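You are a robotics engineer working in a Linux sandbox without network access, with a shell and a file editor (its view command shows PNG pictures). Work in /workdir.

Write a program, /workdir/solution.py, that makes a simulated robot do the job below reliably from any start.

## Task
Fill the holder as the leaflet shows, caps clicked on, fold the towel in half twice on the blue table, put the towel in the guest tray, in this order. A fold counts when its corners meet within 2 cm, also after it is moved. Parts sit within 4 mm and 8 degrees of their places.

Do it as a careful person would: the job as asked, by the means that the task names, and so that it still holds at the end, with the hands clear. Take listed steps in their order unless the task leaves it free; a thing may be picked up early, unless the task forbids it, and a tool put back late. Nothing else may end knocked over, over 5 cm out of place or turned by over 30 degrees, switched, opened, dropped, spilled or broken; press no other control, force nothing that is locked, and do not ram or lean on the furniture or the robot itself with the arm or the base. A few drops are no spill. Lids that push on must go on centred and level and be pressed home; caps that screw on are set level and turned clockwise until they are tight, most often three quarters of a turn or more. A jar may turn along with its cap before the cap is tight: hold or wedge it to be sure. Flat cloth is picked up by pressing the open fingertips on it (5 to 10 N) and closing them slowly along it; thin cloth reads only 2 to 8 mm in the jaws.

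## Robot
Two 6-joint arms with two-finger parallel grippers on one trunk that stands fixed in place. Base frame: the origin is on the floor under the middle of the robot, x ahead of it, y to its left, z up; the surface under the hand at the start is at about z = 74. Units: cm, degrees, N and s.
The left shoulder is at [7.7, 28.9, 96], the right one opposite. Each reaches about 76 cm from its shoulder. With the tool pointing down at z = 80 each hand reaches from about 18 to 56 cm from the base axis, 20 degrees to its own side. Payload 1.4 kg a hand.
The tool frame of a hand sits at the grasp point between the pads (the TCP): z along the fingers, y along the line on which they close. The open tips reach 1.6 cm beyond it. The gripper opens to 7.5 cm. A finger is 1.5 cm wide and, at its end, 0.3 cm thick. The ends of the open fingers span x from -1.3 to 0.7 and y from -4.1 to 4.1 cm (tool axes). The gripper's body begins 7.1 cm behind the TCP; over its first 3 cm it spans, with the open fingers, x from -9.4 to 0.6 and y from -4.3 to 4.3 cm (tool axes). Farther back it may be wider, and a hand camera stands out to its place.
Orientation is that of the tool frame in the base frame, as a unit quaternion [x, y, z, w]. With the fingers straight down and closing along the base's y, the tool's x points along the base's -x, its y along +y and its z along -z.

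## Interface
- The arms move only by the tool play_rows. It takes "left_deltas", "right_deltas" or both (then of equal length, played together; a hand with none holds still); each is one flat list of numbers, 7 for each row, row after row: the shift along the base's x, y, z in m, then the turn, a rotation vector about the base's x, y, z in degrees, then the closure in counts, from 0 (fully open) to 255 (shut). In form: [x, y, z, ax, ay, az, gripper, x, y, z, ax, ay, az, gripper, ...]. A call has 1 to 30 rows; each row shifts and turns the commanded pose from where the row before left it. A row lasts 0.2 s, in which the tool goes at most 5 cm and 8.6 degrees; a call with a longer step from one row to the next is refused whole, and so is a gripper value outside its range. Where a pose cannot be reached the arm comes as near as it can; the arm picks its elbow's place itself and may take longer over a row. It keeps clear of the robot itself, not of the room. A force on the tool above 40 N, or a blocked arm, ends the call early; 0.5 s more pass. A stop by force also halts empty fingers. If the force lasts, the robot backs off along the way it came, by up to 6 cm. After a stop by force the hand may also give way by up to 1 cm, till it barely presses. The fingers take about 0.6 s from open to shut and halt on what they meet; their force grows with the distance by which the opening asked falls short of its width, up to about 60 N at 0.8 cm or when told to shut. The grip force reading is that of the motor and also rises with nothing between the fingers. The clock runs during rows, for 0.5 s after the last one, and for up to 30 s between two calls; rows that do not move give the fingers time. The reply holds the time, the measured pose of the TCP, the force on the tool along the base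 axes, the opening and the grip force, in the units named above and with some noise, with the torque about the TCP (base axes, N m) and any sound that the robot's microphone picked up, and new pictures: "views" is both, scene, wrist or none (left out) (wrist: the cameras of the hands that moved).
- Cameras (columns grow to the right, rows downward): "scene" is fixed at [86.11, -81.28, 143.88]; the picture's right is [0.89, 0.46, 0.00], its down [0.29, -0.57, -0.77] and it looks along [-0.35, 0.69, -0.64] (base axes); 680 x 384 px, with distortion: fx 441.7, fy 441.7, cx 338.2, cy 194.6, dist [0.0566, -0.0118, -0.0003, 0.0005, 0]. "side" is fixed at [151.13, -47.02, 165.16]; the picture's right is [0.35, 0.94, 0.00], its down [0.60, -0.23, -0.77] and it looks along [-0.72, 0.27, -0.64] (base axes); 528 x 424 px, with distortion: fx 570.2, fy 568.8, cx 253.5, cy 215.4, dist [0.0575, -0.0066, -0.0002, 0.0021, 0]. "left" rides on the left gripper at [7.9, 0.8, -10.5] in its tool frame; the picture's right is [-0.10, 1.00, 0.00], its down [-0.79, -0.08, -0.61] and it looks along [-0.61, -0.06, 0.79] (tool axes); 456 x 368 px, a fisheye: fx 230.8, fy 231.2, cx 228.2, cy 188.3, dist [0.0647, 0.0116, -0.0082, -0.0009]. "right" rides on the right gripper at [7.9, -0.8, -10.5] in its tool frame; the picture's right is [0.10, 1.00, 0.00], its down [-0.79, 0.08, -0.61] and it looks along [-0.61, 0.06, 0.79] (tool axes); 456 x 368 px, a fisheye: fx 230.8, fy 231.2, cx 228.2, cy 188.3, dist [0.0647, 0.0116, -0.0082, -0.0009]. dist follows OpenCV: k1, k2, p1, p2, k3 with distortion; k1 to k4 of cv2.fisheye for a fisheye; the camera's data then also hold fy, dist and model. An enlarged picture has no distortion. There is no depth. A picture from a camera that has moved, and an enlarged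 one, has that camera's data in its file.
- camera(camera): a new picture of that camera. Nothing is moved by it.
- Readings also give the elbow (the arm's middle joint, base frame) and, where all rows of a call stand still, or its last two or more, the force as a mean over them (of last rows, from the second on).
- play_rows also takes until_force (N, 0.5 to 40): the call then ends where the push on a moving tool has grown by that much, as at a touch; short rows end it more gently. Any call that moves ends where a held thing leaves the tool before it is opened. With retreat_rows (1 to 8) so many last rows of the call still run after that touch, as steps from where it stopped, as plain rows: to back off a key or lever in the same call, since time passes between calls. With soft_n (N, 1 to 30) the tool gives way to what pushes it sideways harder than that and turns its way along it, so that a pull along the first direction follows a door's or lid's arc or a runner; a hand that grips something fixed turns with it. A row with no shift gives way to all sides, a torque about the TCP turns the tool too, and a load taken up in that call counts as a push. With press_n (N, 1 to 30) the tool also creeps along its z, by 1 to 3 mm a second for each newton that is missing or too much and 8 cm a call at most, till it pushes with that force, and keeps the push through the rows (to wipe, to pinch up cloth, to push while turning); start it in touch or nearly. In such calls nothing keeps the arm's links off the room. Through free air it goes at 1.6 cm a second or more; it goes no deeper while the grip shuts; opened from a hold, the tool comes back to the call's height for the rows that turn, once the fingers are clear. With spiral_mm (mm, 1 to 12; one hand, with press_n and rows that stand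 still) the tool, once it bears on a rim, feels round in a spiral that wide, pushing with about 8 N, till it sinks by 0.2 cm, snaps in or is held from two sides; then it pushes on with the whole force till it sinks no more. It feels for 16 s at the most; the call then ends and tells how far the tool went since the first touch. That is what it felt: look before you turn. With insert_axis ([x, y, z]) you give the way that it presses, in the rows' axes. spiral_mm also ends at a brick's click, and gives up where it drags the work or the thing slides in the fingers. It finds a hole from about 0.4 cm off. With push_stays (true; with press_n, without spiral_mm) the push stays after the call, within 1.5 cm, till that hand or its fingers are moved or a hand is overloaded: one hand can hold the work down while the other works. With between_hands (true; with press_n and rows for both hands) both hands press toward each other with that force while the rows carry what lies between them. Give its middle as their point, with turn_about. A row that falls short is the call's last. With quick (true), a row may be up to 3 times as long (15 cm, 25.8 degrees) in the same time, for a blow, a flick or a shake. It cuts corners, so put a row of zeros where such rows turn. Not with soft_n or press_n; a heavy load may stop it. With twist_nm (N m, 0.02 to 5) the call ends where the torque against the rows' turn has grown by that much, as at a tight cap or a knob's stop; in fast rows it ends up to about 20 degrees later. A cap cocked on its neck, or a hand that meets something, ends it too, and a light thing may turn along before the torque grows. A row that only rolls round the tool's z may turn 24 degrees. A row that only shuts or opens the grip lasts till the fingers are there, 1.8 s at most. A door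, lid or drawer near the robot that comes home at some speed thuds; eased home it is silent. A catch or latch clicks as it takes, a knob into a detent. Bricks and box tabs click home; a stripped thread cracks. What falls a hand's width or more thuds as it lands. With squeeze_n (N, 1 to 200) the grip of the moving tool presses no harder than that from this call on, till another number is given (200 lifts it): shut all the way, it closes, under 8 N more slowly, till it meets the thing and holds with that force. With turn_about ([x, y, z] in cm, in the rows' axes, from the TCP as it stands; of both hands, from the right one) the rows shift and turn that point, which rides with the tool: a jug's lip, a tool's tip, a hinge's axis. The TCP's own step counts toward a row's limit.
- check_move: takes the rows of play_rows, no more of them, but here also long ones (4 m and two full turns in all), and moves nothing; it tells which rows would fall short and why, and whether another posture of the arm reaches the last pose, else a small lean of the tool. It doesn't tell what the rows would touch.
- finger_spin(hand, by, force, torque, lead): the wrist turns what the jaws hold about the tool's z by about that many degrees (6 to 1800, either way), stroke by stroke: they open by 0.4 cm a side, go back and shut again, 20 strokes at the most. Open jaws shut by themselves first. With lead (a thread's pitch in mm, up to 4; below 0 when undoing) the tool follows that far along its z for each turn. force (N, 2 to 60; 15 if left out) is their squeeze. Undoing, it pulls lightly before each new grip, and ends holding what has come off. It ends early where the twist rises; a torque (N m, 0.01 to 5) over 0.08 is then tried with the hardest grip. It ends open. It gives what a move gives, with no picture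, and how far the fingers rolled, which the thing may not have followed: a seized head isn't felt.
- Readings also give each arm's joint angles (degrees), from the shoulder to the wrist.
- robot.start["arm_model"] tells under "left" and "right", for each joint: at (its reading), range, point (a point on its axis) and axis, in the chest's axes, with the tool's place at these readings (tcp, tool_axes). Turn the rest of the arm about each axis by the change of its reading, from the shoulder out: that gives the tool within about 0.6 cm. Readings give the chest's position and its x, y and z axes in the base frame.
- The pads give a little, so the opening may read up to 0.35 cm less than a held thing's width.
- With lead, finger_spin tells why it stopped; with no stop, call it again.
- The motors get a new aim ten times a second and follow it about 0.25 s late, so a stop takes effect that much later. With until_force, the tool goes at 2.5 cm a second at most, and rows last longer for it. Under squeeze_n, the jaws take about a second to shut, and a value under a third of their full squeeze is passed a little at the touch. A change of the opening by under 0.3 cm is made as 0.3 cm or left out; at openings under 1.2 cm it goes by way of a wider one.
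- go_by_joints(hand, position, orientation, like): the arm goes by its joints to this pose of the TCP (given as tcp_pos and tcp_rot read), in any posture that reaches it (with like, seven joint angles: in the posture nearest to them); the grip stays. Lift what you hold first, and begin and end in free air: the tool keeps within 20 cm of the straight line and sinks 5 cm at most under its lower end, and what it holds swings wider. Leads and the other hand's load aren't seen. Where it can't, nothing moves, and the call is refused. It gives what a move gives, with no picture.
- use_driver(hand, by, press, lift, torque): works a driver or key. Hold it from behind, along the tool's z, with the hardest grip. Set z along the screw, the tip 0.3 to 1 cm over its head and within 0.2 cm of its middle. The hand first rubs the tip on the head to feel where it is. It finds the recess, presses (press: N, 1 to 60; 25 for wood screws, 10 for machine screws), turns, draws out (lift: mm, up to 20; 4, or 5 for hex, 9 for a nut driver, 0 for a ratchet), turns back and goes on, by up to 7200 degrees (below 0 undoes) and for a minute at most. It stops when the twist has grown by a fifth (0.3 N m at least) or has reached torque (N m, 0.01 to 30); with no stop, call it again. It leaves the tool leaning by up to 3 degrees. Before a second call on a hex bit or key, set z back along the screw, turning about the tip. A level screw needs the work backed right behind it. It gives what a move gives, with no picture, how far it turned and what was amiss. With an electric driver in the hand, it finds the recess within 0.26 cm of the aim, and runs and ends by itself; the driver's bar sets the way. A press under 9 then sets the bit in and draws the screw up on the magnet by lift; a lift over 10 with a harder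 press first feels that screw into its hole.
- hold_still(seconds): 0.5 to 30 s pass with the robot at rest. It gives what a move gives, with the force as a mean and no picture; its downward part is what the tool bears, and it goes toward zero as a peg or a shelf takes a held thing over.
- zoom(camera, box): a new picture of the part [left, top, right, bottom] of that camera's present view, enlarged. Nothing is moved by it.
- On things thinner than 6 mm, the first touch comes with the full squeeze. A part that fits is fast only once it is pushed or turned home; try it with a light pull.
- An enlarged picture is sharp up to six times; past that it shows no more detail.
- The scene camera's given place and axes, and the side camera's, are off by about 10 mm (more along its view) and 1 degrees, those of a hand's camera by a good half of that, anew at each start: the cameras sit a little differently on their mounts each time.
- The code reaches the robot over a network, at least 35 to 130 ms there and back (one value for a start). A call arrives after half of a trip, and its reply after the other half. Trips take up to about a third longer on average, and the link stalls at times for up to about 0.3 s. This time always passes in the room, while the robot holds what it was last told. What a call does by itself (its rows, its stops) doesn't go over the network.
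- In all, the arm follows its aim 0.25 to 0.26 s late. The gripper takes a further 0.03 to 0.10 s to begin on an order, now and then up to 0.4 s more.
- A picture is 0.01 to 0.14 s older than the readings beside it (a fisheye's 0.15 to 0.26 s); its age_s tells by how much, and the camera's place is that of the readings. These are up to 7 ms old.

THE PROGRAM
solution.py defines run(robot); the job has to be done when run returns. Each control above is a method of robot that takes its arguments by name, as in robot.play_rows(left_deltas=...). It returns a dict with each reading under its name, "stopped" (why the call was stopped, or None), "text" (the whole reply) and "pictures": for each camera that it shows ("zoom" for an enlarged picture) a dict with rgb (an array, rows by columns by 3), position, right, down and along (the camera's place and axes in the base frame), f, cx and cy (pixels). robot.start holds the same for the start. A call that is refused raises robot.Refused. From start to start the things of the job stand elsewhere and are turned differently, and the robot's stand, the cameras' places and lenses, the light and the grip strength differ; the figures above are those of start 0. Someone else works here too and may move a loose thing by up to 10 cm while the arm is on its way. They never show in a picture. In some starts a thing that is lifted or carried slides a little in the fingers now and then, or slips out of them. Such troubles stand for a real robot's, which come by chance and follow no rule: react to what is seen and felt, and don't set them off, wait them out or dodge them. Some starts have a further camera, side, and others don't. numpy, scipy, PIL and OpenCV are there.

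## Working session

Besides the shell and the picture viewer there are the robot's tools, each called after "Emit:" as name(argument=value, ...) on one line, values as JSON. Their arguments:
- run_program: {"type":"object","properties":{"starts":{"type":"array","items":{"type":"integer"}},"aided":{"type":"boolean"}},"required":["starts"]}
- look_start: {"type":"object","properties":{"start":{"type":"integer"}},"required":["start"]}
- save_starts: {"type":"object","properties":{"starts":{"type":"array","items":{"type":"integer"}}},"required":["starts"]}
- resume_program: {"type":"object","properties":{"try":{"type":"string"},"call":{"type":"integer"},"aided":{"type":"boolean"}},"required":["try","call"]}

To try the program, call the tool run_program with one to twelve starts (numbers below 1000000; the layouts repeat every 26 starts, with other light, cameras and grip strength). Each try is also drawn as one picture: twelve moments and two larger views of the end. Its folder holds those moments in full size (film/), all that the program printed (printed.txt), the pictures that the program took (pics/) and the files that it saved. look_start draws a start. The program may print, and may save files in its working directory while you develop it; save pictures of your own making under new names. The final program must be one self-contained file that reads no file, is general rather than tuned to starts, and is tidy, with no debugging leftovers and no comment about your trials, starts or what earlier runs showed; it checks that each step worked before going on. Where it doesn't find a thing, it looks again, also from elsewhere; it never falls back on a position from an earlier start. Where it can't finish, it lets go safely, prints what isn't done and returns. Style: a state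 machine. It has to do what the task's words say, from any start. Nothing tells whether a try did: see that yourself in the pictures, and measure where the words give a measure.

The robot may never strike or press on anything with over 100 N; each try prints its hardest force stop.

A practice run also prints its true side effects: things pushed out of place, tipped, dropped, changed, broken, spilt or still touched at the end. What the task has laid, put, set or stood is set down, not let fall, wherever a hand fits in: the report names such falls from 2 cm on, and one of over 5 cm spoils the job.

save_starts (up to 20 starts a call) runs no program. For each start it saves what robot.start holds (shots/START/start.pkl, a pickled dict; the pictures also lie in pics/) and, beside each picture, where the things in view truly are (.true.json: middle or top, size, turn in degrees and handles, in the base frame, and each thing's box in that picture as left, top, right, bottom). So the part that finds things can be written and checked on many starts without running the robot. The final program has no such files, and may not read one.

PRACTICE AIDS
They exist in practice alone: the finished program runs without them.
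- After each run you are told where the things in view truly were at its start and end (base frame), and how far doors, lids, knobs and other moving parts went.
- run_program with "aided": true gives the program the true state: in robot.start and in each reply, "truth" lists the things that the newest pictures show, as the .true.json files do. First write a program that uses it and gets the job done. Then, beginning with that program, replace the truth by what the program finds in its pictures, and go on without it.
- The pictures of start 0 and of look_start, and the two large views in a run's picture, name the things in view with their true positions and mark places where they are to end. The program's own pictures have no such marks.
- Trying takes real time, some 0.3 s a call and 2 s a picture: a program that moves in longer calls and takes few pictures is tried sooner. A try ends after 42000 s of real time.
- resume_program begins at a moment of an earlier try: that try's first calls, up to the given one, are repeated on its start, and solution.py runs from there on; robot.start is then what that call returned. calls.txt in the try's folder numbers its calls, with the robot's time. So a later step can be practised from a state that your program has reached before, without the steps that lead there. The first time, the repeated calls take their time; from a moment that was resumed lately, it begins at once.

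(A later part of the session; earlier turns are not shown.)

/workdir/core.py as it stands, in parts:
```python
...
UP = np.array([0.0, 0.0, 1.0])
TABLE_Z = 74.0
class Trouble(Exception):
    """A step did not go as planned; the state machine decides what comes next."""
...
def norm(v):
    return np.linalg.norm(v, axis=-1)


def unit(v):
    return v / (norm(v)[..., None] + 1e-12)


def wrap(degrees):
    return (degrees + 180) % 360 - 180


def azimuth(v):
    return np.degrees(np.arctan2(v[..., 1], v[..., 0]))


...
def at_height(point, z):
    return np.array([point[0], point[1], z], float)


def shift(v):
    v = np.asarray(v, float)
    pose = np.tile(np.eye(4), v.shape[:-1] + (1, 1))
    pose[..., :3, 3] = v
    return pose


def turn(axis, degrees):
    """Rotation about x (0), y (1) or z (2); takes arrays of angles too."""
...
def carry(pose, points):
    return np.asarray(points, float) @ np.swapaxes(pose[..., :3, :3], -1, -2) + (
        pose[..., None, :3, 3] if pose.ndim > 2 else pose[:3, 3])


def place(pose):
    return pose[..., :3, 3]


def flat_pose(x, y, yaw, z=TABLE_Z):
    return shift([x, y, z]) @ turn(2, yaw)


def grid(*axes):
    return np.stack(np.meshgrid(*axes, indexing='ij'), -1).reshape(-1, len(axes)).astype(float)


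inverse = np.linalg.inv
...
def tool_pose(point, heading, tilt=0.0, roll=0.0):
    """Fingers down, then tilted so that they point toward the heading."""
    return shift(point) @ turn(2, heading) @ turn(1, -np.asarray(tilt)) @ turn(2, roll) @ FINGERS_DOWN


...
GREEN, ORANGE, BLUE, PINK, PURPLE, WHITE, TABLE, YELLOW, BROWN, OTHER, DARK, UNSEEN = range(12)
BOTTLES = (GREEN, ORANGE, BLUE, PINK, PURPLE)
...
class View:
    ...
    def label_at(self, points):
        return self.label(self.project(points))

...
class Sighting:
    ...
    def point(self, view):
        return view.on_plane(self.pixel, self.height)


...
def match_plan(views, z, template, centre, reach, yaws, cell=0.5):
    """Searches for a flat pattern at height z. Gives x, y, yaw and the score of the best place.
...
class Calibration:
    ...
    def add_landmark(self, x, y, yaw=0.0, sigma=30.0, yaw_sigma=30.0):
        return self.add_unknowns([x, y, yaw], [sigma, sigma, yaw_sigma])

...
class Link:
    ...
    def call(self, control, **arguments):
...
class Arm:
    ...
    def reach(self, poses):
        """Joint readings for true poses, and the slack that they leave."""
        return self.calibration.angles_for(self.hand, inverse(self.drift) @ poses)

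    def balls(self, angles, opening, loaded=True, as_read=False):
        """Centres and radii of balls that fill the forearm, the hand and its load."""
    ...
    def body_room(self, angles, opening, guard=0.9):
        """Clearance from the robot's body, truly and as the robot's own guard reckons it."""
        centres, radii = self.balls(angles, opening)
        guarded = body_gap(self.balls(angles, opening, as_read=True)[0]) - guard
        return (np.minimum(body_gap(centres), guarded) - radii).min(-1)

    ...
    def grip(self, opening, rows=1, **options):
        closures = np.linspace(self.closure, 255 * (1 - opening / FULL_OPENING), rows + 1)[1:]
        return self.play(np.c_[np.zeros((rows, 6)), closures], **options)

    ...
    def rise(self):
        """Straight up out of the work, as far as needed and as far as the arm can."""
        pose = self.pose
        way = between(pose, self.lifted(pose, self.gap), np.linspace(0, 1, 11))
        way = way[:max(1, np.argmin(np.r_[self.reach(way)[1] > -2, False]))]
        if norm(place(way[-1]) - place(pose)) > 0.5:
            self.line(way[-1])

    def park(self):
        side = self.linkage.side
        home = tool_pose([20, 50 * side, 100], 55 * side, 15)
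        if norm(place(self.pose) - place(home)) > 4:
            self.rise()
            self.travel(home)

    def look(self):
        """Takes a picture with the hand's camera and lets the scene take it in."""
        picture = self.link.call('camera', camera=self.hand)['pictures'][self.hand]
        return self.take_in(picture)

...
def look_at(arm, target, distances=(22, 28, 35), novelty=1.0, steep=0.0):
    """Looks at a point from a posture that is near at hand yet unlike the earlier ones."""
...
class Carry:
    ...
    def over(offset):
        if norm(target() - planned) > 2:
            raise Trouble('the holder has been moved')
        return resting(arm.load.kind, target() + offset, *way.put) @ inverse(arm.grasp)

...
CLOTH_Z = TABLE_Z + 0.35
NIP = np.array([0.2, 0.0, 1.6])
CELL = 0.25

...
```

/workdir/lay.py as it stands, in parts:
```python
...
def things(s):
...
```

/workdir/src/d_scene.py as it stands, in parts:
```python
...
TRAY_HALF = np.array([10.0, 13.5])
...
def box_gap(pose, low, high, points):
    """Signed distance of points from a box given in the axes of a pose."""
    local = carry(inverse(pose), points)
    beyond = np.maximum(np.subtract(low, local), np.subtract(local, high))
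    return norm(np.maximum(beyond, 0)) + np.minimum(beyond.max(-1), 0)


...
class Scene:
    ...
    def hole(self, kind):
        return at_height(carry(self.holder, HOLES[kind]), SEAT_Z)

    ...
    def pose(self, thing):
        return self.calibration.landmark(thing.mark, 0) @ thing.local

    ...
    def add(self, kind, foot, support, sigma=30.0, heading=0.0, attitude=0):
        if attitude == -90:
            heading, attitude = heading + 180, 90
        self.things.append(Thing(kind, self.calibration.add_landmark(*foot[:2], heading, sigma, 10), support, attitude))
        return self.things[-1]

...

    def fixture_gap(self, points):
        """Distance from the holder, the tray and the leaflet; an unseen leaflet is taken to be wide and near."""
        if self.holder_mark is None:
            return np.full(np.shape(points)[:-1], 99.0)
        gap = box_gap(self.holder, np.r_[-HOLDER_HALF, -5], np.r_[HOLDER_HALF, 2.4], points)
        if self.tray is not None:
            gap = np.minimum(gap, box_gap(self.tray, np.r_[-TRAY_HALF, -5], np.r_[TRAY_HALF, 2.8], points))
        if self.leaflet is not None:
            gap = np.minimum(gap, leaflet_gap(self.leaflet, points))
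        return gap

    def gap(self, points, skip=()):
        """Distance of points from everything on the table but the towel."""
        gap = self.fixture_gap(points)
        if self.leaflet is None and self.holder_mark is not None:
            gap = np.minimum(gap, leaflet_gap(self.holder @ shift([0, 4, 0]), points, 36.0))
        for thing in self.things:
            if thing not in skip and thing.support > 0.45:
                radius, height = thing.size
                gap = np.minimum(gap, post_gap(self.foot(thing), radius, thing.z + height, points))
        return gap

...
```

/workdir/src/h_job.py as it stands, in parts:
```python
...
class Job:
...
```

View /workdir/v/a.png

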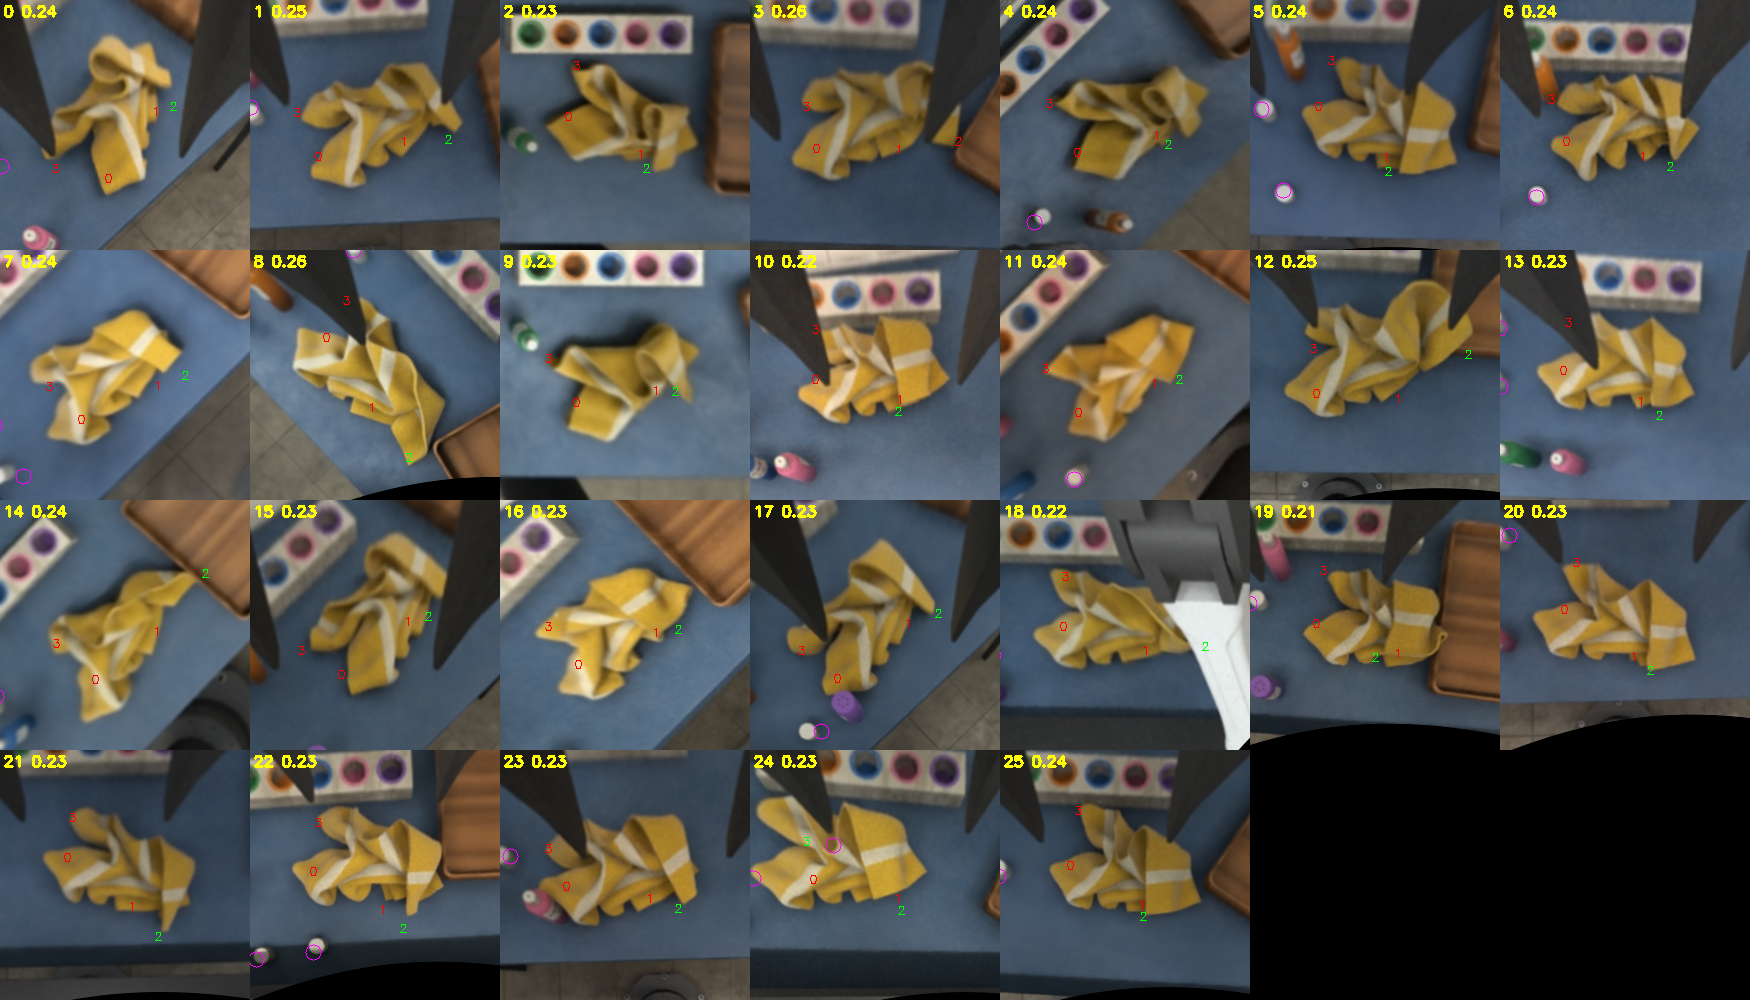

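```bash
cd /workdir && cp src/g_towel.py old_g_towel.py && git mv 2>/dev/null; mv src/h_job.py src/j_job.py && cat > src/g_towel.py <<'EOF'
# ---------------------------------------------------------------------------------------------
# Seeing the towel
# ---------------------------------------------------------------------------------------------

LONG, SHORT = 39.5, 26.0
DIAGONAL = np.hypot(LONG, SHORT)
LAYER = 0.7
CELL = 0.25
BANDS = np.array([0.15, 0.45, 0.9])


def disc(radius):
    return cv2.getStructuringElement(cv2.MORPH_ELLIPSE, (2 * round(radius / CELL) + 1,) * 2)


def corner_plan(side):
    """A square tip of cloth on the bare table, with a white stripe that runs beside its short edge."""
    def band(sign):
        return np.r_[grid(np.arange(1, 7.5), sign * BANDS), grid(-sign * BANDS, [-1, -2, -3, -4, -8.5, -9.5])]

    plan = [(np.array([[0.5, -0.5], [0.5, -1], [1, -0.5]]), {YELLOW: 0.1, TABLE: -0.1}),
            (band(-1), {YELLOW: 0.35, TABLE: -0.35}), (band(1), {YELLOW: -0.35, TABLE: 0.35}),
            (grid([0.9, 1.8, 2.7, 3.6], -np.linspace(4.4, 7.9, 8)), {WHITE: 0.6, OTHER: 0.6, TABLE: -0.3})]
    return [(points * (1, side), worth) for points, worth in plan]


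class Corner:
    """A corner that lies flat. Its x runs along the short edge; side is 1 if the cloth lies right of that."""

    def __init__(self, pose, side, score=0.0):
        self.pose, self.side, self.score = pose, side, score
        self.point, self.heading = place(pose), azimuth(pose[..., :3, 0])

    @classmethod
    def pair(cls, middle, length=LONG):
        """The left and the right end of an edge."""
        return [cls(middle @ shift([0, side * length / 2, 0]), side) for side in (1, -1)]

    def points_to(self, point):
        """By how many degrees its long edge misses a point."""
        return abs(wrap(azimuth(point - self.point) - self.heading + 90 * self.side))

    def frames(self, stroke):
        """Frames for the fingertips from rows of: way along the short edge, way outward, height and lean."""
        return self.pose[..., None, :, :] @ shift(stroke[:, :3] * (1, self.side, 1)) @ turn(0, -self.side * stroke[:, 3])

    def fitted(self, views, layers=1, reach=2.5, swing=12):
        z, template = TABLE_Z + LAYER * (layers - 0.5), corner_plan(self.side)
        plan, _ = match_plan(views, z, template, self.point, reach, self.heading + np.arange(-swing, swing + 1, 4), 0.3)
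        plan, score = match_plan(views, z, template, plan, 0.5, plan[2] + np.arange(-4, 5), 0.1)
        return Corner(flat_pose(*plan), self.side, score)


def edge_between(left, right):
    """The middle of the edge between two corners, with x square to it."""
    return flat_pose(*(left.point + right.point)[:2] / 2, azimuth(left.point - right.point) - 90)


class Tip:
    """A place where the towel's outline juts out: perhaps one of its corners."""

    def __init__(self, footprint, point, fill):
        self.point, self.fill = at_height(point, TABLE_Z), fill
        inward = unit(footprint.points[norm(footprint.points - point) < 5].mean(0) - point)
        self.grip = self.point + 2.8 * inward
        guesses = [Corner(flat_pose(*point[:2], azimuth(inward) + 45 * side), side) for side in (1, -1)]
        self.corner = max((guess.fitted(footprint.views, 1, 1.5, 20) for guess in guesses), key=lambda corner: corner.score)

    @property
    def likeness(self):
        """How much it looks like a corner, from 0 to 1."""
        return max(np.clip((self.corner.score - 0.5) / 0.35, 0, 1), np.clip((0.42 - self.fill) * 2.5, 0, 0.5))


class Footprint:
    """The towel from above, as the part of a plane that all pictures show covered by it."""

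    def __init__(self, views, around, z):
        axis = np.arange(-45, 45, CELL)
        self.views, self.cells = views, grid(axis + around[0], axis + around[1], [z]).reshape(len(axis), len(axis), 3)
        labels = np.array([view.label_at(self.cells) for view in views])
        sights, bare = (labels < DARK).sum(0), np.isin(labels, (TABLE, BROWN)).any(0)
        yellow = ((labels == YELLOW).sum(0) > 0.4 * sights) & ~bare
        yellow = cv2.morphologyEx(yellow.astype(np.uint8), cv2.MORPH_OPEN, disc(0.25))
        cloth = cv2.morphologyEx(yellow, cv2.MORPH_CLOSE, disc(2.0)) & ~bare
        count, parts, stats, _ = cv2.connectedComponentsWithStats(cloth)
        self.mask = ndimage.binary_fill_holes(parts == (1 + stats[1:, 4].argmax() if count > 1 else -1))
        self.points = self.cells[self.mask]
        self.area = len(self.points) * CELL ** 2
        self.hidden = self.cells[(cv2.dilate(self.mask.astype(np.uint8), disc(1.5)) > 0) & (sights == 0)]

    @property
    def middle(self):
        return at_height(self.points.mean(0), TABLE_Z)

    def tips(self):
        fills = cv2.filter2D(self.mask.astype(np.float32), -1, disc(4) / disc(4).sum())
        outline = max(cv2.findContours(self.mask.astype(np.uint8), cv2.RETR_EXTERNAL, cv2.CHAIN_APPROX_NONE)[0], key=len)
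        columns, rows = outline[:, 0].T
        fills = ndimage.gaussian_filter1d(fills[rows, columns], 1.5, mode='wrap')
        jutting = (fills == ndimage.minimum_filter1d(fills, 25, mode='wrap')) & (fills < 0.42)
        return [Tip(self, point, fill) for point, fill in zip(self.cells[rows, columns][jutting], fills[jutting])]

    def box(self, heading):
        """The tightest rectangle round it: the middle of its near side, its depth and its length."""
        frames = turn(2, heading + np.arange(-44, 45, 0.5))
        local = carry(inverse(frames), self.points[::3] * (1, 1, 0))
        low, high = local.min(1), local.max(1)
        best = (high - low)[:, :2].prod(1).argmin()
        near = frames[best] @ shift([low[best, 0], (low[best, 1] + high[best, 1]) / 2, TABLE_Z])
        return near, *(high - low)[best, :2]

    def still_there(self, view):
        core = self.cells[cv2.erode(self.mask.astype(np.uint8), disc(1.0)) > 0]
        labels = view.label_at(core)
        return np.sum(labels == TABLE) < 0.05 * np.sum(labels < DARK) + 100

    def promise(self, left, right):
        """How well the towel is likely to hang from these two tips: best from the ends of a long edge."""
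        span, across = norm(left.point - right.point), np.cross(unit(left.point - right.point), UP)
        if span > LONG + 2.5:
            return 1.2
        offsets = (self.points - right.point) @ across
        astride = min(np.mean(offsets > 2), np.mean(offsets < -2))
        value = (span - 33) / 12 - 2 * astride
        for tip, other in ((left, right), (right, left)):
            astray = tip.likeness > 0.7 and tip.corner.points_to(other.point) > 28
            value += 0.3 if astray else tip.likeness
        return value


def survey_towel(arms, around, z):
    """Looks down on the towel with both hands, and again wherever its outline is hidden."""
    scene, views = arms[0].scene, []
    aside = -scene.table[:3, 0] * 9
    targets = [around + aside, around - aside]
    for _ in range(3):
        for arm, target in zip(arms, targets):
            arm.rise()
            views.append(look_at(arm, target, (28, 34), 0.0, 2.0))
            if views[-1] is None:
                arm.other.park()
                views[-1] = look_at(arm, target, (28, 34, 42), 0.0, 2.0) or arm.look()
        footprint = Footprint(views, around, z)
        if footprint.area < 100:
            around, views = spot_towel(arms), []
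            targets = [around + aside, around - aside]
        elif len(footprint.hidden) * CELL ** 2 > 12:
            targets = footprint.hidden[np.argsort(footprint.hidden @ aside)[[-1, 0]]]
        else:
            break
    if footprint.area < 100:
        raise Trouble('the towel is not to be seen')
    return footprint


def spot_towel(arms):
    """Where the fixed camera shows the most yellow."""
    link, scene = arms[0].link, arms[0].scene
    view = scene.view('scene', link.call('camera', camera='scene')['pictures']['scene'])
    footprint = Footprint([view], carry(scene.holder, [0, -15, 0]), TABLE_Z + 1)
    if footprint.area < 20:
        raise Trouble('the towel is not to be seen')
    return footprint.middle
EOF
cat > src/h_strokes.py <<'EOF'
# ---------------------------------------------------------------------------------------------
# Planning the ways of the towel
# ---------------------------------------------------------------------------------------------

TILTS = np.arange(-25, 76, 7.5)
SWIVELS_ON_CLOTH = np.arange(-60, 61, 20)
# Degrees by which the hand's stance may stray: while the cloth lies, while it bends and while it hangs.
FIRM, EASY, FREE = 5, 20, 35


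class EdgeGrip:
    """A pinch across a short edge: one fingertip stays on the cloth, the other sweeps the hem up against it."""

    CLEAR = 1.2

    def __init__(self, layers, along, opening, leans):
        self.layers, self.along, self.opening, self.leans = layers, along, opening, leans
        self.hem = opening - self.CLEAR
        self.start = np.array([[1.5, -1, 10, leans[0], EASY], [along, -self.hem, 0, leans[1], FIRM]])


def stroke(along, outward, height, lean, give):
    """A way for the fingertips in the axes of a corner."""
    return np.stack(np.broadcast_arrays(along, outward, height, lean, give), -1).astype(float)


def drawn(sunk, drag, scale):
    """How far the hand has gone ahead once it has sunk so far: it first draws the hanging end straight."""
    return np.maximum(sunk, 0) + drag * (1 - np.exp(-np.maximum(sunk + 1, 0) / scale))


def first_fold_strokes(grip):
    """Peeling the towel up, laying its lower half away from the robot, and bringing the upper half back."""
    sunk, angles = np.array([-3, -1, 0, 1, 2.5, 5, 8, 12]), np.radians([90, 70, 50, 35, 20, 0])
    outward, radius = 0.35 - grip.hem, 12.6 - grip.along
    peel = stroke(grip.along + np.array([1, 4]), -grip.hem, [6, 14], 14, [EASY, FREE])
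    lay = stroke(drawn(sunk, 3, 2) - 3.5, outward, SHORT - grip.along - sunk, 10, FREE)
    arc = stroke(12.6 - radius * np.cos(angles), outward, 1.4 + 0.9 * radius * np.sin(angles), 10, [EASY] * 5 + [FIRM])
    return np.r_[grip.start, peel], np.r_[lay, arc]


def second_fold_stroke(grip):
    """An arc from one end of the strip to the other."""
    shares = np.linspace(0.1, 1, 10)
    radius = LONG / 2 - grip.hem
    return np.r_[grip.start, stroke(grip.along, -LONG / 2 + radius * np.cos(np.pi * shares),
                                    2.6 * (1 - np.cos(np.pi * shares)) / 2 + 0.8 * radius * np.sin(np.pi * shares),
                                    np.linspace(grip.leans[1], 5, 10), [EASY] * 9 + [15])]


def carry_strokes(grip):
    """Lifting the stack by its corners, and laying it down with the crease first."""
    sunk = np.array([-4, 0, 1.5, 3.5, 6, 10, 14, 17.7])
    ahead = 0.85 * drawn(sunk, 4.7, 4)
    lift = stroke(grip.along, -grip.hem - np.array([1, 4, 9, 13]), [5, 11, 17, 23], grip.leans[1], [10, 15, EASY, EASY])
    lay = stroke(grip.along, ahead - ahead[-1] - 3.5, 19 - sunk, np.linspace(35, grip.leans[1], 8), [EASY] + [8] * 6 + [FIRM])
    return np.r_[grip.start, lift], lay


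SHEET_GRIP = EdgeGrip(1, 1.6, 3.5, (10, 16))
STRIP_GRIP = EdgeGrip(2, 6.5, 5.0, (14, 22))
STACK_GRIP = EdgeGrip(4, 5.0, 7.0, (20, 28))
PEEL, FIRST_FOLD = first_fold_strokes(SHEET_GRIP)
SECOND_FOLD = second_fold_stroke(STRIP_GRIP)
LIFT_STACK, LAY_STACK = carry_strokes(STACK_GRIP)


def effort(arm, poses, opening):
    """How awkward poses are for an arm: without end where they are out of reach or something is in the way."""
    angles, slack = arm.reach(poses)
    cost, near = np.full(slack.shape, np.inf), slack > 1
    centres, radii = arm.balls(angles[near], opening)
    over_table = np.where(radii > 1.3, centres[..., 2] - TABLE_Z - 1.5, 9)
    room = (np.minimum(arm.scene.gap(centres, hollow=True), over_table) - radii).min(-1)
    room = np.minimum(room, arm.body_room(angles[near], opening))
    cost[near] = np.where(room > 0.3, 8 / np.minimum(slack[near], 16) + 1 / np.clip(room, 0.3, 3), np.inf)
    return cost


class Course:
    """An arm's way through frames for its fingertips, priced for each stance (swivel, tilt) of the hand.

    At each frame the hand may stray from that stance, by about as many degrees as are given.
    """

    def __init__(self, arm, frames, give, opening, swivels=(0,)):
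        stances = grid(swivels, TILTS)
        self.options = frames[..., None, :, :] @ tool_pose(0 * UP, *stances.T) @ shift(-NIP)
        straying = (norm(stances[:, None] - stances) / np.reshape(give, (-1, 1, 1))) ** 2
        cost = effort(arm, self.options, opening)[..., None, :] + straying
        self.picks, cost = cost.argmin(-1), cost.min(-1)
        self.costs = cost.mean(-2) + 0.3 * cost.max(-2) + abs(stances - (0, 10)) @ (1 / 120, 1 / 40)
        self.arm, self.cost = arm, self.costs.min(-1)

    @classmethod
    def along(cls, arm, grip, *parts):
        """The course for strokes, each given with its corner."""
        frames = np.concatenate([corner.frames(rows) for corner, rows in parts], -3)
        return cls(arm, frames, np.concatenate([rows[:, 4] for _, rows in parts]), grip.opening)

    def poses(self, stance=None):
        stance = self.costs.argmin() if stance is None else stance
        if np.isinf(self.costs[stance]):
            raise Trouble(f'the {self.arm.hand} arm has no way with the towel')
        return self.options[np.arange(len(self.options)), self.picks[:, stance]]


def apart(courses):
    """The least distance between the two arms along their courses."""
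    (left, left_radii), (right, right_radii) = (course.arm.balls(course.arm.reach(course.poses())[0], 3.5) for course in courses)
    return (norm(left[:, :, None] - right[:, None]) - left_radii[:, None] - right_radii).min()


def sites(scene, length, depth):
    """Free rectangles on the table, as the middles of their near sides, and the room round them."""
    along, inset, yaw = grid(np.arange(-33, 25, 3), np.arange(2.5, 17, 1.5), [-16, -8, 0, 8, 16]).T
    along = along + carry(inverse(scene.table), place(scene.holder))[0]
    frames = scene.table @ shift(np.c_[along, inset, 0 * yaw]) @ turn(2, 90 + yaw)
    cloth = carry(frames, grid(np.linspace(0, depth, 6), np.linspace(-0.5, 0.5, 13) * length, [1]))
    room = np.minimum(scene.gap(cloth), scene.inset(cloth)).min(-1)
    return frames[room > 1.5], room[room > 1.5]


def plan_flip(arms, corner):
    """For each arm, the course that flips this end of the strip over."""
    return [Course.along(arm, STRIP_GRIP, (corner, SECOND_FOLD)) for arm in arms]


def berths(scene, side):
    """The two places in the tray for the corners of a stack."""
    return [Corner(scene.tray @ turn(2, end) @ shift([-SHORT / 4 - 0.7, side * LONG / 4, 0]), side) for end in (0, 180)]


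def carry_costs(arm, corner, berth):
    """For each stance, what it costs this arm to take the stack from its corner to a berth."""
    return Course.along(arm, STACK_GRIP, (corner, LIFT_STACK)).costs + Course.along(arm, STACK_GRIP, (berth, LAY_STACK)).costs


def folding_site(arms):
    """Where the strip's open side should lie, so that both folds and the way to the tray are within reach."""
    scene = arms[0].scene
    frames, room = sites(scene, LONG + 2, SHORT / 2 + 0.5)
    cost = 12 / np.minimum(room, 6) + sum(Course.along(arm, SHEET_GRIP, (corner, FIRST_FOLD[[0, 4, 7, -1]])).cost
                                          for arm, corner in zip(arms, Corner.pair(frames)))
    frames, cost = frames[np.isfinite(cost)], cost[np.isfinite(cost)]
    ends, rest = Corner.pair(frames), []
    for flap, end in (ends, ends[::-1]):
        flip = np.min([course.cost for course in plan_flip(arms, flap)], 0)
        rest.append(flip + np.min([carry_costs(arm, end, berth) for arm in arms for berth in berths(scene, end.side)], (0, -1)))
    cost = cost + np.minimum(*rest)
    if not np.isfinite(cost).any():
        raise Trouble('there is no place to fold the towel')
    return frames[cost.argmin()]


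def spreading_stroke(height, depth):
    """Laying the towel from two hands, away from the robot, with its lower edge drawn flat."""
    sunk = np.r_[-2, 0, 1.5, np.linspace(4, height - 3.5, 4)]
    return stroke(np.minimum(drawn(sunk, 5, 2) - 5, depth - 2), 0, height - 2 - sunk, 0, FREE)


def spreading_site(arms):
    """The place where the towel can be laid out deepest with its near corners easy to pinch, and that depth."""
    best = (np.inf, None, 0)
    for depth in (25, 22, 19, 16):
        frames, room = sites(arms[0].scene, LONG + 4, depth)
        cost = 6 / np.minimum(room, 4) - depth / 2.5
        for arm, corner in zip(arms, Corner.pair(frames, LONG - 2)):
            rows = spreading_stroke(29, depth)[::3]
            cost = cost + Course(arm, corner.frames(rows), FREE, 3.5, SWIVELS_ON_CLOTH[1::2]).cost
            cost = cost + Course.along(arm, SHEET_GRIP, (corner, PEEL[1:2] - [(2, 0, 0, 0, 0), (-4, 0, 0, 0, 0)])).cost
        if len(cost) and cost.min() < best[0]:
            best = (cost.min(), frames[cost.argmin()], depth)
    if best[1] is None:
        raise Trouble('there is no place to spread the towel')
    return best[1:]
EOF
python - <<'EOF'
import re
p='/workdir/src/d_scene.py'; s=open(p).read()
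s=s.replace('''    def fixture_gap(self, points):
        """Distance from the holder, the tray and the leaflet; an unseen leaflet is taken to be wide and near."""''','''    def fixture_gap(self, points, hollow=False):
        """Distance from the holder, the leaflet and the tray; of a hollow tray only the rim counts."""''')
s=s.replace('''            gap = np.minimum(gap, box_gap(self.tray, np.r_[-TRAY_HALF, -5], np.r_[TRAY_HALF, 2.8], points))
''','''            tray = box_gap(self.tray, np.r_[-TRAY_HALF, -5], np.r_[TRAY_HALF, 2.8], points)
            gap = np.minimum(gap, np.maximum(tray, self.within_tray(points)) if hollow else tray)
''')
s=s.replace('''    def gap(self, points, skip=()):
        """Distance of points from everything on the table but the towel."""
        gap = self.fixture_gap(points)
''','''    def within_tray(self, points):
        """How far points lie in from the tray's rim."""
        return (TRAY_HALF - 0.6 - abs(carry(inverse(self.tray), points)[..., :2])).min(-1)

    def gap(self, points, skip=(), hollow=False):
        """Distance from everything on the table but the towel; an unseen leaflet is taken to be wide and near."""
        gap = self.fixture_gap(points, hollow)
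''')
open(p,'w').write(s)
p='/workdir/src/h_strokes.py'; s=open(p).read()
s=s.replace("TILTS = np.arange","NIP = np.array([0.2, 0.0, 1.6])\nTILTS = np.arange",1); open(p,'w').write(s)
EOF
cat build.py; cat > mj.py <<'EOF'
from rp import *
import time
def mockjob(s):
    class F:
        class Refused(Exception): pass
        start=lay.start(s)
    job=Job(F()); sc=job.scene; T=lay.things(s); t=T['blue table']; W=flat_pose(*t['top'][:2],t['yaw'])
    sc.table=W@shift([0,-35.5,0]); sc.holder_mark=sc.calibration.add_landmark(*carry(W,[0,-1.5,0])[:2],t['yaw'])
    sc.tray=flat_pose(*T['tray']['top'][:2],T['tray']['yaw']); sc.leaflet=W@shift([0,5,0])
    for k in BOTTLES: th=sc.add(k,sc.hole(k),5); th.seated=th.capped=True
    return job,W
if __name__=='__main__':
  for s in map(int,sys.argv[1:]):
    job,W=mockjob(s); arms=job.arms; t0=time.time(); f=lambda F:(place(F)[:2].round(0),'un',carry(inverse(W),place(F))[:2].round(1),round(wrap(azimuth(F[:3,0])-azimuth(W[:3,1]))))
    try: R,d=spreading_site(arms); print(s,'spread',*f(R),d,end=' | ')
    except Trouble as e: print(s,e,end=' | ')
    try:
        F=folding_site(arms); cs=Corner.pair(F); c1=[Course.along(a,SHEET_GRIP,(c,FIRST_FOLD)) for a,c in zip(arms,cs)]
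        print('fold',*f(F),[(round(c.cost,1),TILTS[c.costs.argmin()]) for c in c1],'flip',np.array([[k.cost for k in plan_flip(arms,c)] for c in cs]).round(1).tolist(),
         'carry',[(a.hand[0],c.side,round(carry_costs(a,c,b).min(),1),TILTS[carry_costs(a,c,b).argmin()]) for c in cs for a in arms for b in berths(job.scene,c.side) if carry_costs(a,c,b).min()<99],'%.0fs'%(time.time()-t0))
    except Trouble as e: print(e,[(a.hand[0],sd,round(Course.along(a,STACK_GRIP,(b,LAY_STACK)).cost,1)) for a in arms for sd in(1,-1) for b in berths(job.scene,sd)])
EOF
python build.py dev.py; (python mj.py 0 2 4 6 8 10 12 14 16 18 20 22 24 > /tmp/a.txt & python mj.py 1 3 5 7 9 11 13 15 17 19 21 23 25 > /tmp/b.txt; wait); sort -n /tmp/a.txt /tmp/b.txt
```

```text
import glob,sys
src=''.join(open(f).read() for f in sorted(glob.glob('/workdir/src/[a-z]_*.py')))
open('/workdir/core.py','w').write(src)
if len(sys.argv)>1:
    extra=''.join('\n'+open('/workdir/'+f).read() for f in sys.argv[1:] if f!='final')
    open('/workdir/solution.py','w').write(src.rstrip()+'\n'+extra)
0 spread [38. -9.] un [ -9.  -28.5] -8 19 | there is no place to fold the towel [('l', 1, inf), ('l', 1, inf), ('l', -1, inf), ('l', -1, inf), ('r', 1, inf), ('r', 1, inf), ('r', -1, inf), ('r', -1, inf)]
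1 spread [30. 25.] un [-27.  -28.5] -8 22 | there is no place to fold the towel [('l', 1, inf), ('l', 1, inf), ('l', -1, inf), ('l', -1, inf), ('r', 1, inf), ('r', 1, inf), ('r', -1, inf), ('r', -1, inf)]
2 spread [29. 27.] un [ -9. -30.] 0 22 | there is no place to fold the towel [('l', 1, inf), ('l', 1, inf), ('l', -1, inf), ('l', -1, inf), ('r', 1, inf), ('r', 1, inf), ('r', -1, inf), ('r', -1, inf)]
3 spread [31.  8.] un [-15. -33.] 0 25 | there is no place to fold the towel [('l', 1, inf), ('l', 1, inf), ('l', -1, inf), ('l', -1, inf), ('r', 1, inf), ('r', 1, inf), ('r', -1, inf), ('r', -1, inf)]
4 spread [22. 33.] un [-15.  -25.5] -16 16 | there is no place to fold the towel [('l', 1, inf), ('l', 1, inf), ('l', -1, inf), ('l', -1, inf), ('r', 1, inf), ('r', 1, inf), ('r', -1, inf), ('r', -1, inf)]
5 spread [30. 18.] un [-30.  -28.5] -8 22 | there is no place to fold the towel [('l', 1, inf), ('l', 1, inf), ('l', -1, inf), ('l', -1, inf), ('r', 1, inf), ('r', 1, inf), ('r', -1, inf), ('r', -1, inf)]
6 spread [30. 18.] un [-30.  -28.5] -8 22 | there is no place to fold the towel [('l', 1, inf), ('l', 1, inf), ('l', -1, inf), ('l', -1, inf), ('r', 1, inf), ('r', 1, inf), ('r', -1, inf), ('r', -1, inf)]
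7 spread [38. 17.] un [-12.  -25.5] -16 16 | there is no place to fold the towel [('l', 1, inf), ('l', 1, inf), ('l', -1, inf), ('l', -1, inf), ('r', 1, inf), ('r', 1, inf), ('r', -1, inf), ('r', -1, inf)]
8 spread [35. 13.] un [ -6. -33.] 0 25 | there is no place to fold the towel [('l', 1, inf), ('l', 1, inf), ('l', -1, inf), ('l', -1, inf), ('r', 1, inf), ('r', 1, inf), ('r', -1, inf), ('r', -1, inf)]
9 spread [31.  9.] un [ -6. -33.] 0 25 | there is no place to fold the towel [('l', 1, inf), ('l', 1, inf), ('l', -1, inf), ('l', -1, inf), ('r', 1, inf), ('r', 1, inf), ('r', -1, inf), ('r', -1, inf)]
10 spread [30. 25.] un [-27.  -28.5] -8 22 | there is no place to fold the towel [('l', 1, inf), ('l', 1, inf), ('l', -1, inf), ('l', -1, inf), ('r', 1, inf), ('r', 1, inf), ('r', -1, inf), ('r', -1, inf)]
11 spread [39. -2.] un [ -3.  -28.5] -8 19 | there is no place to fold the towel [('l', 1, inf), ('l', 1, inf), ('l', -1, inf), ('l', -1, inf), ('r', 1, inf), ('r', 1, inf), ('r', -1, inf), ('r', -1, inf)]
12 spread [30. 18.] un [-30.  -28.5] -8 22 | there is no place to fold the towel [('l', 1, inf), ('l', 1, inf), ('l', -1, inf), ('l', -1, inf), ('r', 1, inf), ('r', 1, inf), ('r', -1, inf), ('r', -1, inf)]
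13 spread [30. 25.] un [-27.  -28.5] -8 22 | there is no place to fold the towel [('l', 1, inf), ('l', 1, inf), ('l', -1, inf), ('l', -1, inf), ('r', 1, inf), ('r', 1, inf), ('r', -1, inf), ('r', -1, inf)]
14 spread [37. -3.] un [ -9. -30.] -8 22 | there is no place to fold the towel [('l', 1, inf), ('l', 1, inf), ('l', -1, inf), ('l', -1, inf), ('r', 1, inf), ('r', 1, inf), ('r', -1, inf), ('r', -1, inf)]
15 spread [32. -9.] un [ -3. -33.] 0 25 | there is no place to fold the towel [('l', 1, inf), ('l', 1, inf), ('l', -1, inf), ('l', -1, inf), ('r', 1, inf), ('r', 1, inf), ('r', -1, inf), ('r', -1, inf)]
16 spread [38. -9.] un [ -9.  -28.5] -8 19 | there is no place to fold the towel [('l', 1, inf), ('l', 1, inf), ('l', -1, inf), ('l', -1, inf), ('r', 1, inf), ('r', 1, inf), ('r', -1, inf), ('r', -1, inf)]
17 spread [32. -9.] un [ -3. -33.] 0 25 | there is no place to fold the towel [('l', 1, inf), ('l', 1, inf), ('l', -1, inf), ('l', -1, inf), ('r', 1, inf), ('r', 1, inf), ('r', -1, inf), ('r', -1, inf)]
18 spread [24. 29.] un [-21.  -25.5] 0 16 | there is no place to fold the towel [('l', 1, inf), ('l', 1, inf), ('l', -1, inf), ('l', -1, inf), ('r', 1, inf), ('r', 1, inf), ('r', -1, inf), ('r', -1, inf)]
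19 spread [27. 26.] un [-33. -27.] -8 22 | there is no place to fold the towel [('l', 1, inf), ('l', 1, inf), ('l', -1, inf), ('l', -1, inf), ('r', 1, inf), ('r', 1, inf), ('r', -1, inf), ('r', -1, inf)]
20 spread [30. 25.] un [-27.  -28.5] -8 22 | there is no place to fold the towel [('l', 1, inf), ('l', 1, inf), ('l', -1, inf), ('l', -1, inf), ('r', 1, inf), ('r', 1, inf), ('r', -1, inf), ('r', -1, inf)]
21 spread [27. 26.] un [-33. -27.] -8 22 | there is no place to fold the towel [('l', 1, inf), ('l', 1, inf), ('l', -1, inf), ('l', -1, inf), ('r', 1, inf), ('r', 1, inf), ('r', -1, inf), ('r', -1, inf)]
22 spread [24. 31.] un [-33.  -25.5] 16 22 | there is no place to fold the towel [('l', 1, inf), ('l', 1, inf), ('l', -1, inf), ('l', -1, inf), ('r', 1, inf), ('r', 1, inf), ('r', -1, inf), ('r', -1, inf)]
23 spread [29.  8.] un [  0. -30.] 0 22 | there is no place to fold the towel [('l', 1, inf), ('l', 1, inf), ('l', -1, inf), ('l', -1, inf), ('r', 1, inf), ('r', 1, inf), ('r', -1, inf), ('r', -1, inf)]
24 spread [24. 31.] un [-33.  -25.5] 16 22 | there is no place to fold the towel [('l', 1, inf), ('l', 1, inf), ('l', -1, inf), ('l', -1, inf), ('r', 1, inf), ('r', 1, inf), ('r', -1, inf), ('r', -1, inf)]
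25 spread [27. 26.] un [-33. -27.] -8 22 | there is no place to fold the towel [('l', 1, inf), ('l', 1, inf), ('l', -1, inf), ('l', -1, inf), ('r', 1, inf), ('r', 1, inf), ('r', -1, inf), ('r', -1, inf)]
```

```bash
cd /workdir && cat > p9.py <<'EOF'
from mj import *
job,W=mockjob(int(sys.argv[1])); arm=job.right
for sd in(1,-1):
  for b in berths(job.scene,sd):
    c=Course.along(arm,STACK_GRIP,(b,LAY_STACK)); P=c.options[:,5]; a,sl=arm.reach(P)
    ce,r=arm.balls(a,float(sys.argv[2])); print(sd,b.point,round(b.heading),'slack',sl.round(),'gap',(job.scene.gap(ce,hollow=True)-r).min(-1).round(1),'tab',(np.where(r>1.3,ce[...,2]-75.5,9)-r).min(-1).round(1)[-1],'body',arm.body_room(a,7).round(1)[-1])
EOF
python p9.py 3 7; python p9.py 3 4
```

```text
1 [ 60.33 -40.79  74.  ] -119 slack [-38. -28. -30. -40. -36. -30. -25. -28.] gap [17.9 14.  12.6 10.6  7.7  6.9  5.4  2.7] tab 5.1 body 18.8
1 [ 36.07 -43.81  74.  ] 61 slack [20. 26. 33. 38. 38. 40. 41. 35.] gap [17.9 14.  12.5 10.6  8.2  6.3  3.5  0.2] tab 5.4 body 11.6
-1 [ 43.05 -31.22  74.  ] -119 slack [16. 15. 15. 14. 13. 11.  9.  7.] gap [17.9 14.  12.5 10.6  8.2  6.3  3.5  0.2] tab 5.4 body 13.2
-1 [ 53.35 -53.38  74.  ] 61 slack [-30. -21. -23. -26. -32. -27. -22. -25.] gap [17.9 14.  12.6 10.6  8.   5.8  4.4  3.8] tab 5.1 body 18.6
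1 [ 60.33 -40.79  74.  ] -119 slack [-38. -28. -30. -40. -36. -30. -25. -28.] gap [18.8 14.8 13.4 11.4  8.5  6.6  5.9  3.1] tab 5.1 body 18.8
1 [ 36.07 -43.81  74.  ] 61 slack [20. 26. 33. 38. 38. 40. 41. 35.] gap [18.8 14.8 13.4 11.4  8.9  6.4  4.5  0.9] tab 5.4 body 11.6
-1 [ 43.05 -31.22  74.  ] -119 slack [16. 15. 15. 14. 13. 11.  9.  7.] gap [18.8 14.8 13.4 11.4  8.9  6.4  4.5  0.9] tab 5.4 body 13.2
-1 [ 53.35 -53.38  74.  ] 61 slack [-30. -21. -23. -26. -32. -27. -22. -25.] gap [18.8 14.8 13.4 11.4  8.8  5.9  4.8  3.8] tab 5.1 body 18.6
```

```bash
cd /workdir && python - <<'EOF'
p='/workdir/src/h_strokes.py'; s=open(p).read()
s=s.replace("def along(cls, arm, grip, *parts):","def along(cls, arm, opening, *parts):").replace("for _, rows in parts]), grip.opening)","for _, rows in parts]), opening)")
s=s.replace("    return Course.along(arm, STACK_GRIP, (corner, LIFT_STACK)).costs + Course.along(arm, STACK_GRIP, (berth, LAY_STACK)).costs",
"    return Course.along(arm, STACK_GRIP.opening, (corner, LIFT_STACK)).costs + Course.along(arm, 4, (berth, LAY_STACK)).costs")
s=s.replace("arm, SHEET_GRIP, (","arm, SHEET_GRIP.opening, (").replace("arm, STRIP_GRIP, (","arm, STRIP_GRIP.opening, (")
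open(p,'w').write(s)
p='/workdir/mj.py'; s=open(p).read()
s=s.replace("a,SHEET_GRIP,","a,3.5,").replace("a,STACK_GRIP,","a,4,").replace("try: R,d=spreading_site(arms); print(s,'spread',*f(R),d,end=' | ')","try: print(s,end=' ')"); open(p,'w').write(s)
EOF
cat > mjall <<'EOF'
#!/bin/bash
cd /workdir; python build.py; (python mj.py 0 2 4 6 8 10 12 14 16 18 20 22 24 > /tmp/a.txt & python mj.py 1 3 5 7 9 11 13 15 17 19 21 23 25 > /tmp/b.txt; wait); sort -n /tmp/a.txt /tmp/b.txt
EOF
chmod +x mjall; ./mjall
```

```text
0 fold [40. -7.] un [ -9.  -25.5] -8 [(1.3, 5.0), (1.7, 27.5)] flip [[inf, 1.4], [inf, 1.5]] carry [('r', -1, 10.3, 50.0)] 17s
1 fold [32. 10.] un [-12. -27.] 0 [(1.2, 12.5), (1.1, 12.5)] flip [[1.1, inf], [1.8, inf]] carry [('r', -1, 2.6, 12.5)] 29s
2 fold [32. 27.] un [ -9. -27.] 0 [(1.2, 12.5), (1.4, 20.0)] flip [[1.1, inf], [1.1, inf]] carry [('l', -1, 3.7, 27.5), ('r', -1, 12.4, -10.0)] 11s
3 fold [36. 11.] un [-18.  -28.5] 0 [(1.2, 12.5), (1.1, 12.5)] flip [[1.1, inf], [1.8, inf]] carry [('r', -1, 3.0, 5.0)] 26s
4 fold [23. 34.] un [-15. -24.] -16 [(1.9, 12.5), (2.1, 35.0)] flip [[1.1, inf], [1.3, inf]] carry [('l', -1, 5.0, 42.5)] 7s
5 fold [32. 12.] un [-24. -27.] 0 [(1.2, 12.5), (1.1, 12.5)] flip [[1.1, inf], [1.6, inf]] carry [('r', -1, 2.6, 12.5)] 25s
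6 fold [32. 12.] un [-24. -27.] 0 [(1.2, 12.5), (1.1, 12.5)] flip [[1.1, inf], [1.6, inf]] carry [('r', -1, 2.7, 12.5)] 35s
7 there is no place to fold the towel [('l', 1, inf), ('l', 1, inf), ('l', -1, inf), ('l', -1, inf), ('r', 1, inf), ('r', 1, inf), ('r', -1, inf), ('r', -1, inf)]
8 fold [42. 11.] un [ -9. -27.] 8 [(1.8, 35.0), (1.2, 12.5)] flip [[1.6, inf], [1.3, inf]] carry [('r', -1, 4.0, -2.5)] 10s
9 fold [36. 12.] un [ -9.  -28.5] 0 [(1.2, 12.5), (1.1, 12.5)] flip [[1.1, inf], [1.8, inf]] carry [('r', -1, 2.7, 12.5)] 26s
10 fold [32. 10.] un [-12. -27.] 0 [(1.2, 12.5), (1.1, 12.5)] flip [[1.1, inf], [1.8, inf]] carry [('r', -1, 2.6, 12.5)] 34s
11 there is no place to fold the towel [('l', 1, inf), ('l', 1, inf), ('l', -1, inf), ('l', -1, inf), ('r', 1, inf), ('r', 1, inf), ('r', -1, inf), ('r', -1, inf)]
12 fold [32. 12.] un [-24. -27.] 0 [(1.2, 12.5), (1.1, 12.5)] flip [[1.1, inf], [1.6, inf]] carry [('r', -1, 3.1, 12.5)] 26s
13 fold [32. 10.] un [-12. -27.] 0 [(1.2, 12.5), (1.1, 12.5)] flip [[1.1, inf], [1.8, inf]] carry [('r', -1, 2.6, 12.5)] 33s
14 there is no place to fold the towel [('l', 1, inf), ('l', 1, inf), ('l', -1, inf), ('l', -1, inf), ('r', 1, inf), ('r', 1, inf), ('r', -1, inf), ('r', -1, inf)]
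15 there is no place to fold the towel [('l', 1, inf), ('l', 1, inf), ('l', -1, inf), ('l', -1, inf), ('r', 1, inf), ('r', 1, inf), ('r', -1, inf), ('r', -1, inf)]
16 there is no place to fold the towel [('l', 1, inf), ('l', 1, inf), ('l', -1, inf), ('l', -1, inf), ('r', 1, inf), ('r', 1, inf), ('r', -1, inf), ('r', -1, inf)]
17 fold [37. -4.] un [ -3.  -25.5] -8 [(1.5, -2.5), (1.6, 27.5)] flip [[inf, 1.6], [inf, 1.3]] carry [('r', -1, 6.2, 42.5)] 12s
18 there is no place to fold the towel [('l', 1, inf), ('l', 1, inf), ('l', -1, inf), ('l', -1, inf), ('r', 1, inf), ('r', 1, 1.5), ('r', -1, inf), ('r', -1, inf)]
19 fold [30.  8.] un [-15. -24.] 0 [(1.2, 12.5), (1.2, 5.0)] flip [[1.1, inf], [1.9, 3.6]] carry [('r', -1, 2.8, 12.5)] 26s
20 there is no place to fold the towel [('l', 1, inf), ('l', 1, inf), ('l', -1, inf), ('l', -1, inf), ('r', 1, inf), ('r', 1, inf), ('r', -1, inf), ('r', -1, inf)]
21 fold [30.  8.] un [-15. -24.] 0 [(1.2, 12.5), (1.2, 5.0)] flip [[1.1, inf], [1.9, 3.6]] carry [('r', -1, 2.6, 12.5)] 34s
22 fold [25.  7.] un [ -9. -24.] 0 [(1.7, -2.5), (1.6, -2.5)] flip [[1.2, inf], [inf, inf]] carry [('r', -1, 2.9, 5.0)] 21s
23 fold [32.  8.] un [ -0. -27.] 0 [(1.2, 12.5), (1.1, 12.5)] flip [[1.1, inf], [2.0, inf]] carry [('r', -1, 3.1, 5.0)] 30s
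24 there is no place to fold the towel [('l', 1, inf), ('l', 1, inf), ('l', -1, inf), ('l', -1, inf), ('r', 1, inf), ('r', 1, 1.7), ('r', -1, inf), ('r', -1, inf)]
25 fold [30.  5.] un [-12. -24.] 0 [(1.2, 12.5), (1.2, 5.0)] flip [[1.2, inf], [3.3, 2.1]] carry [('r', -1, 3.3, -2.5)] 26s
```

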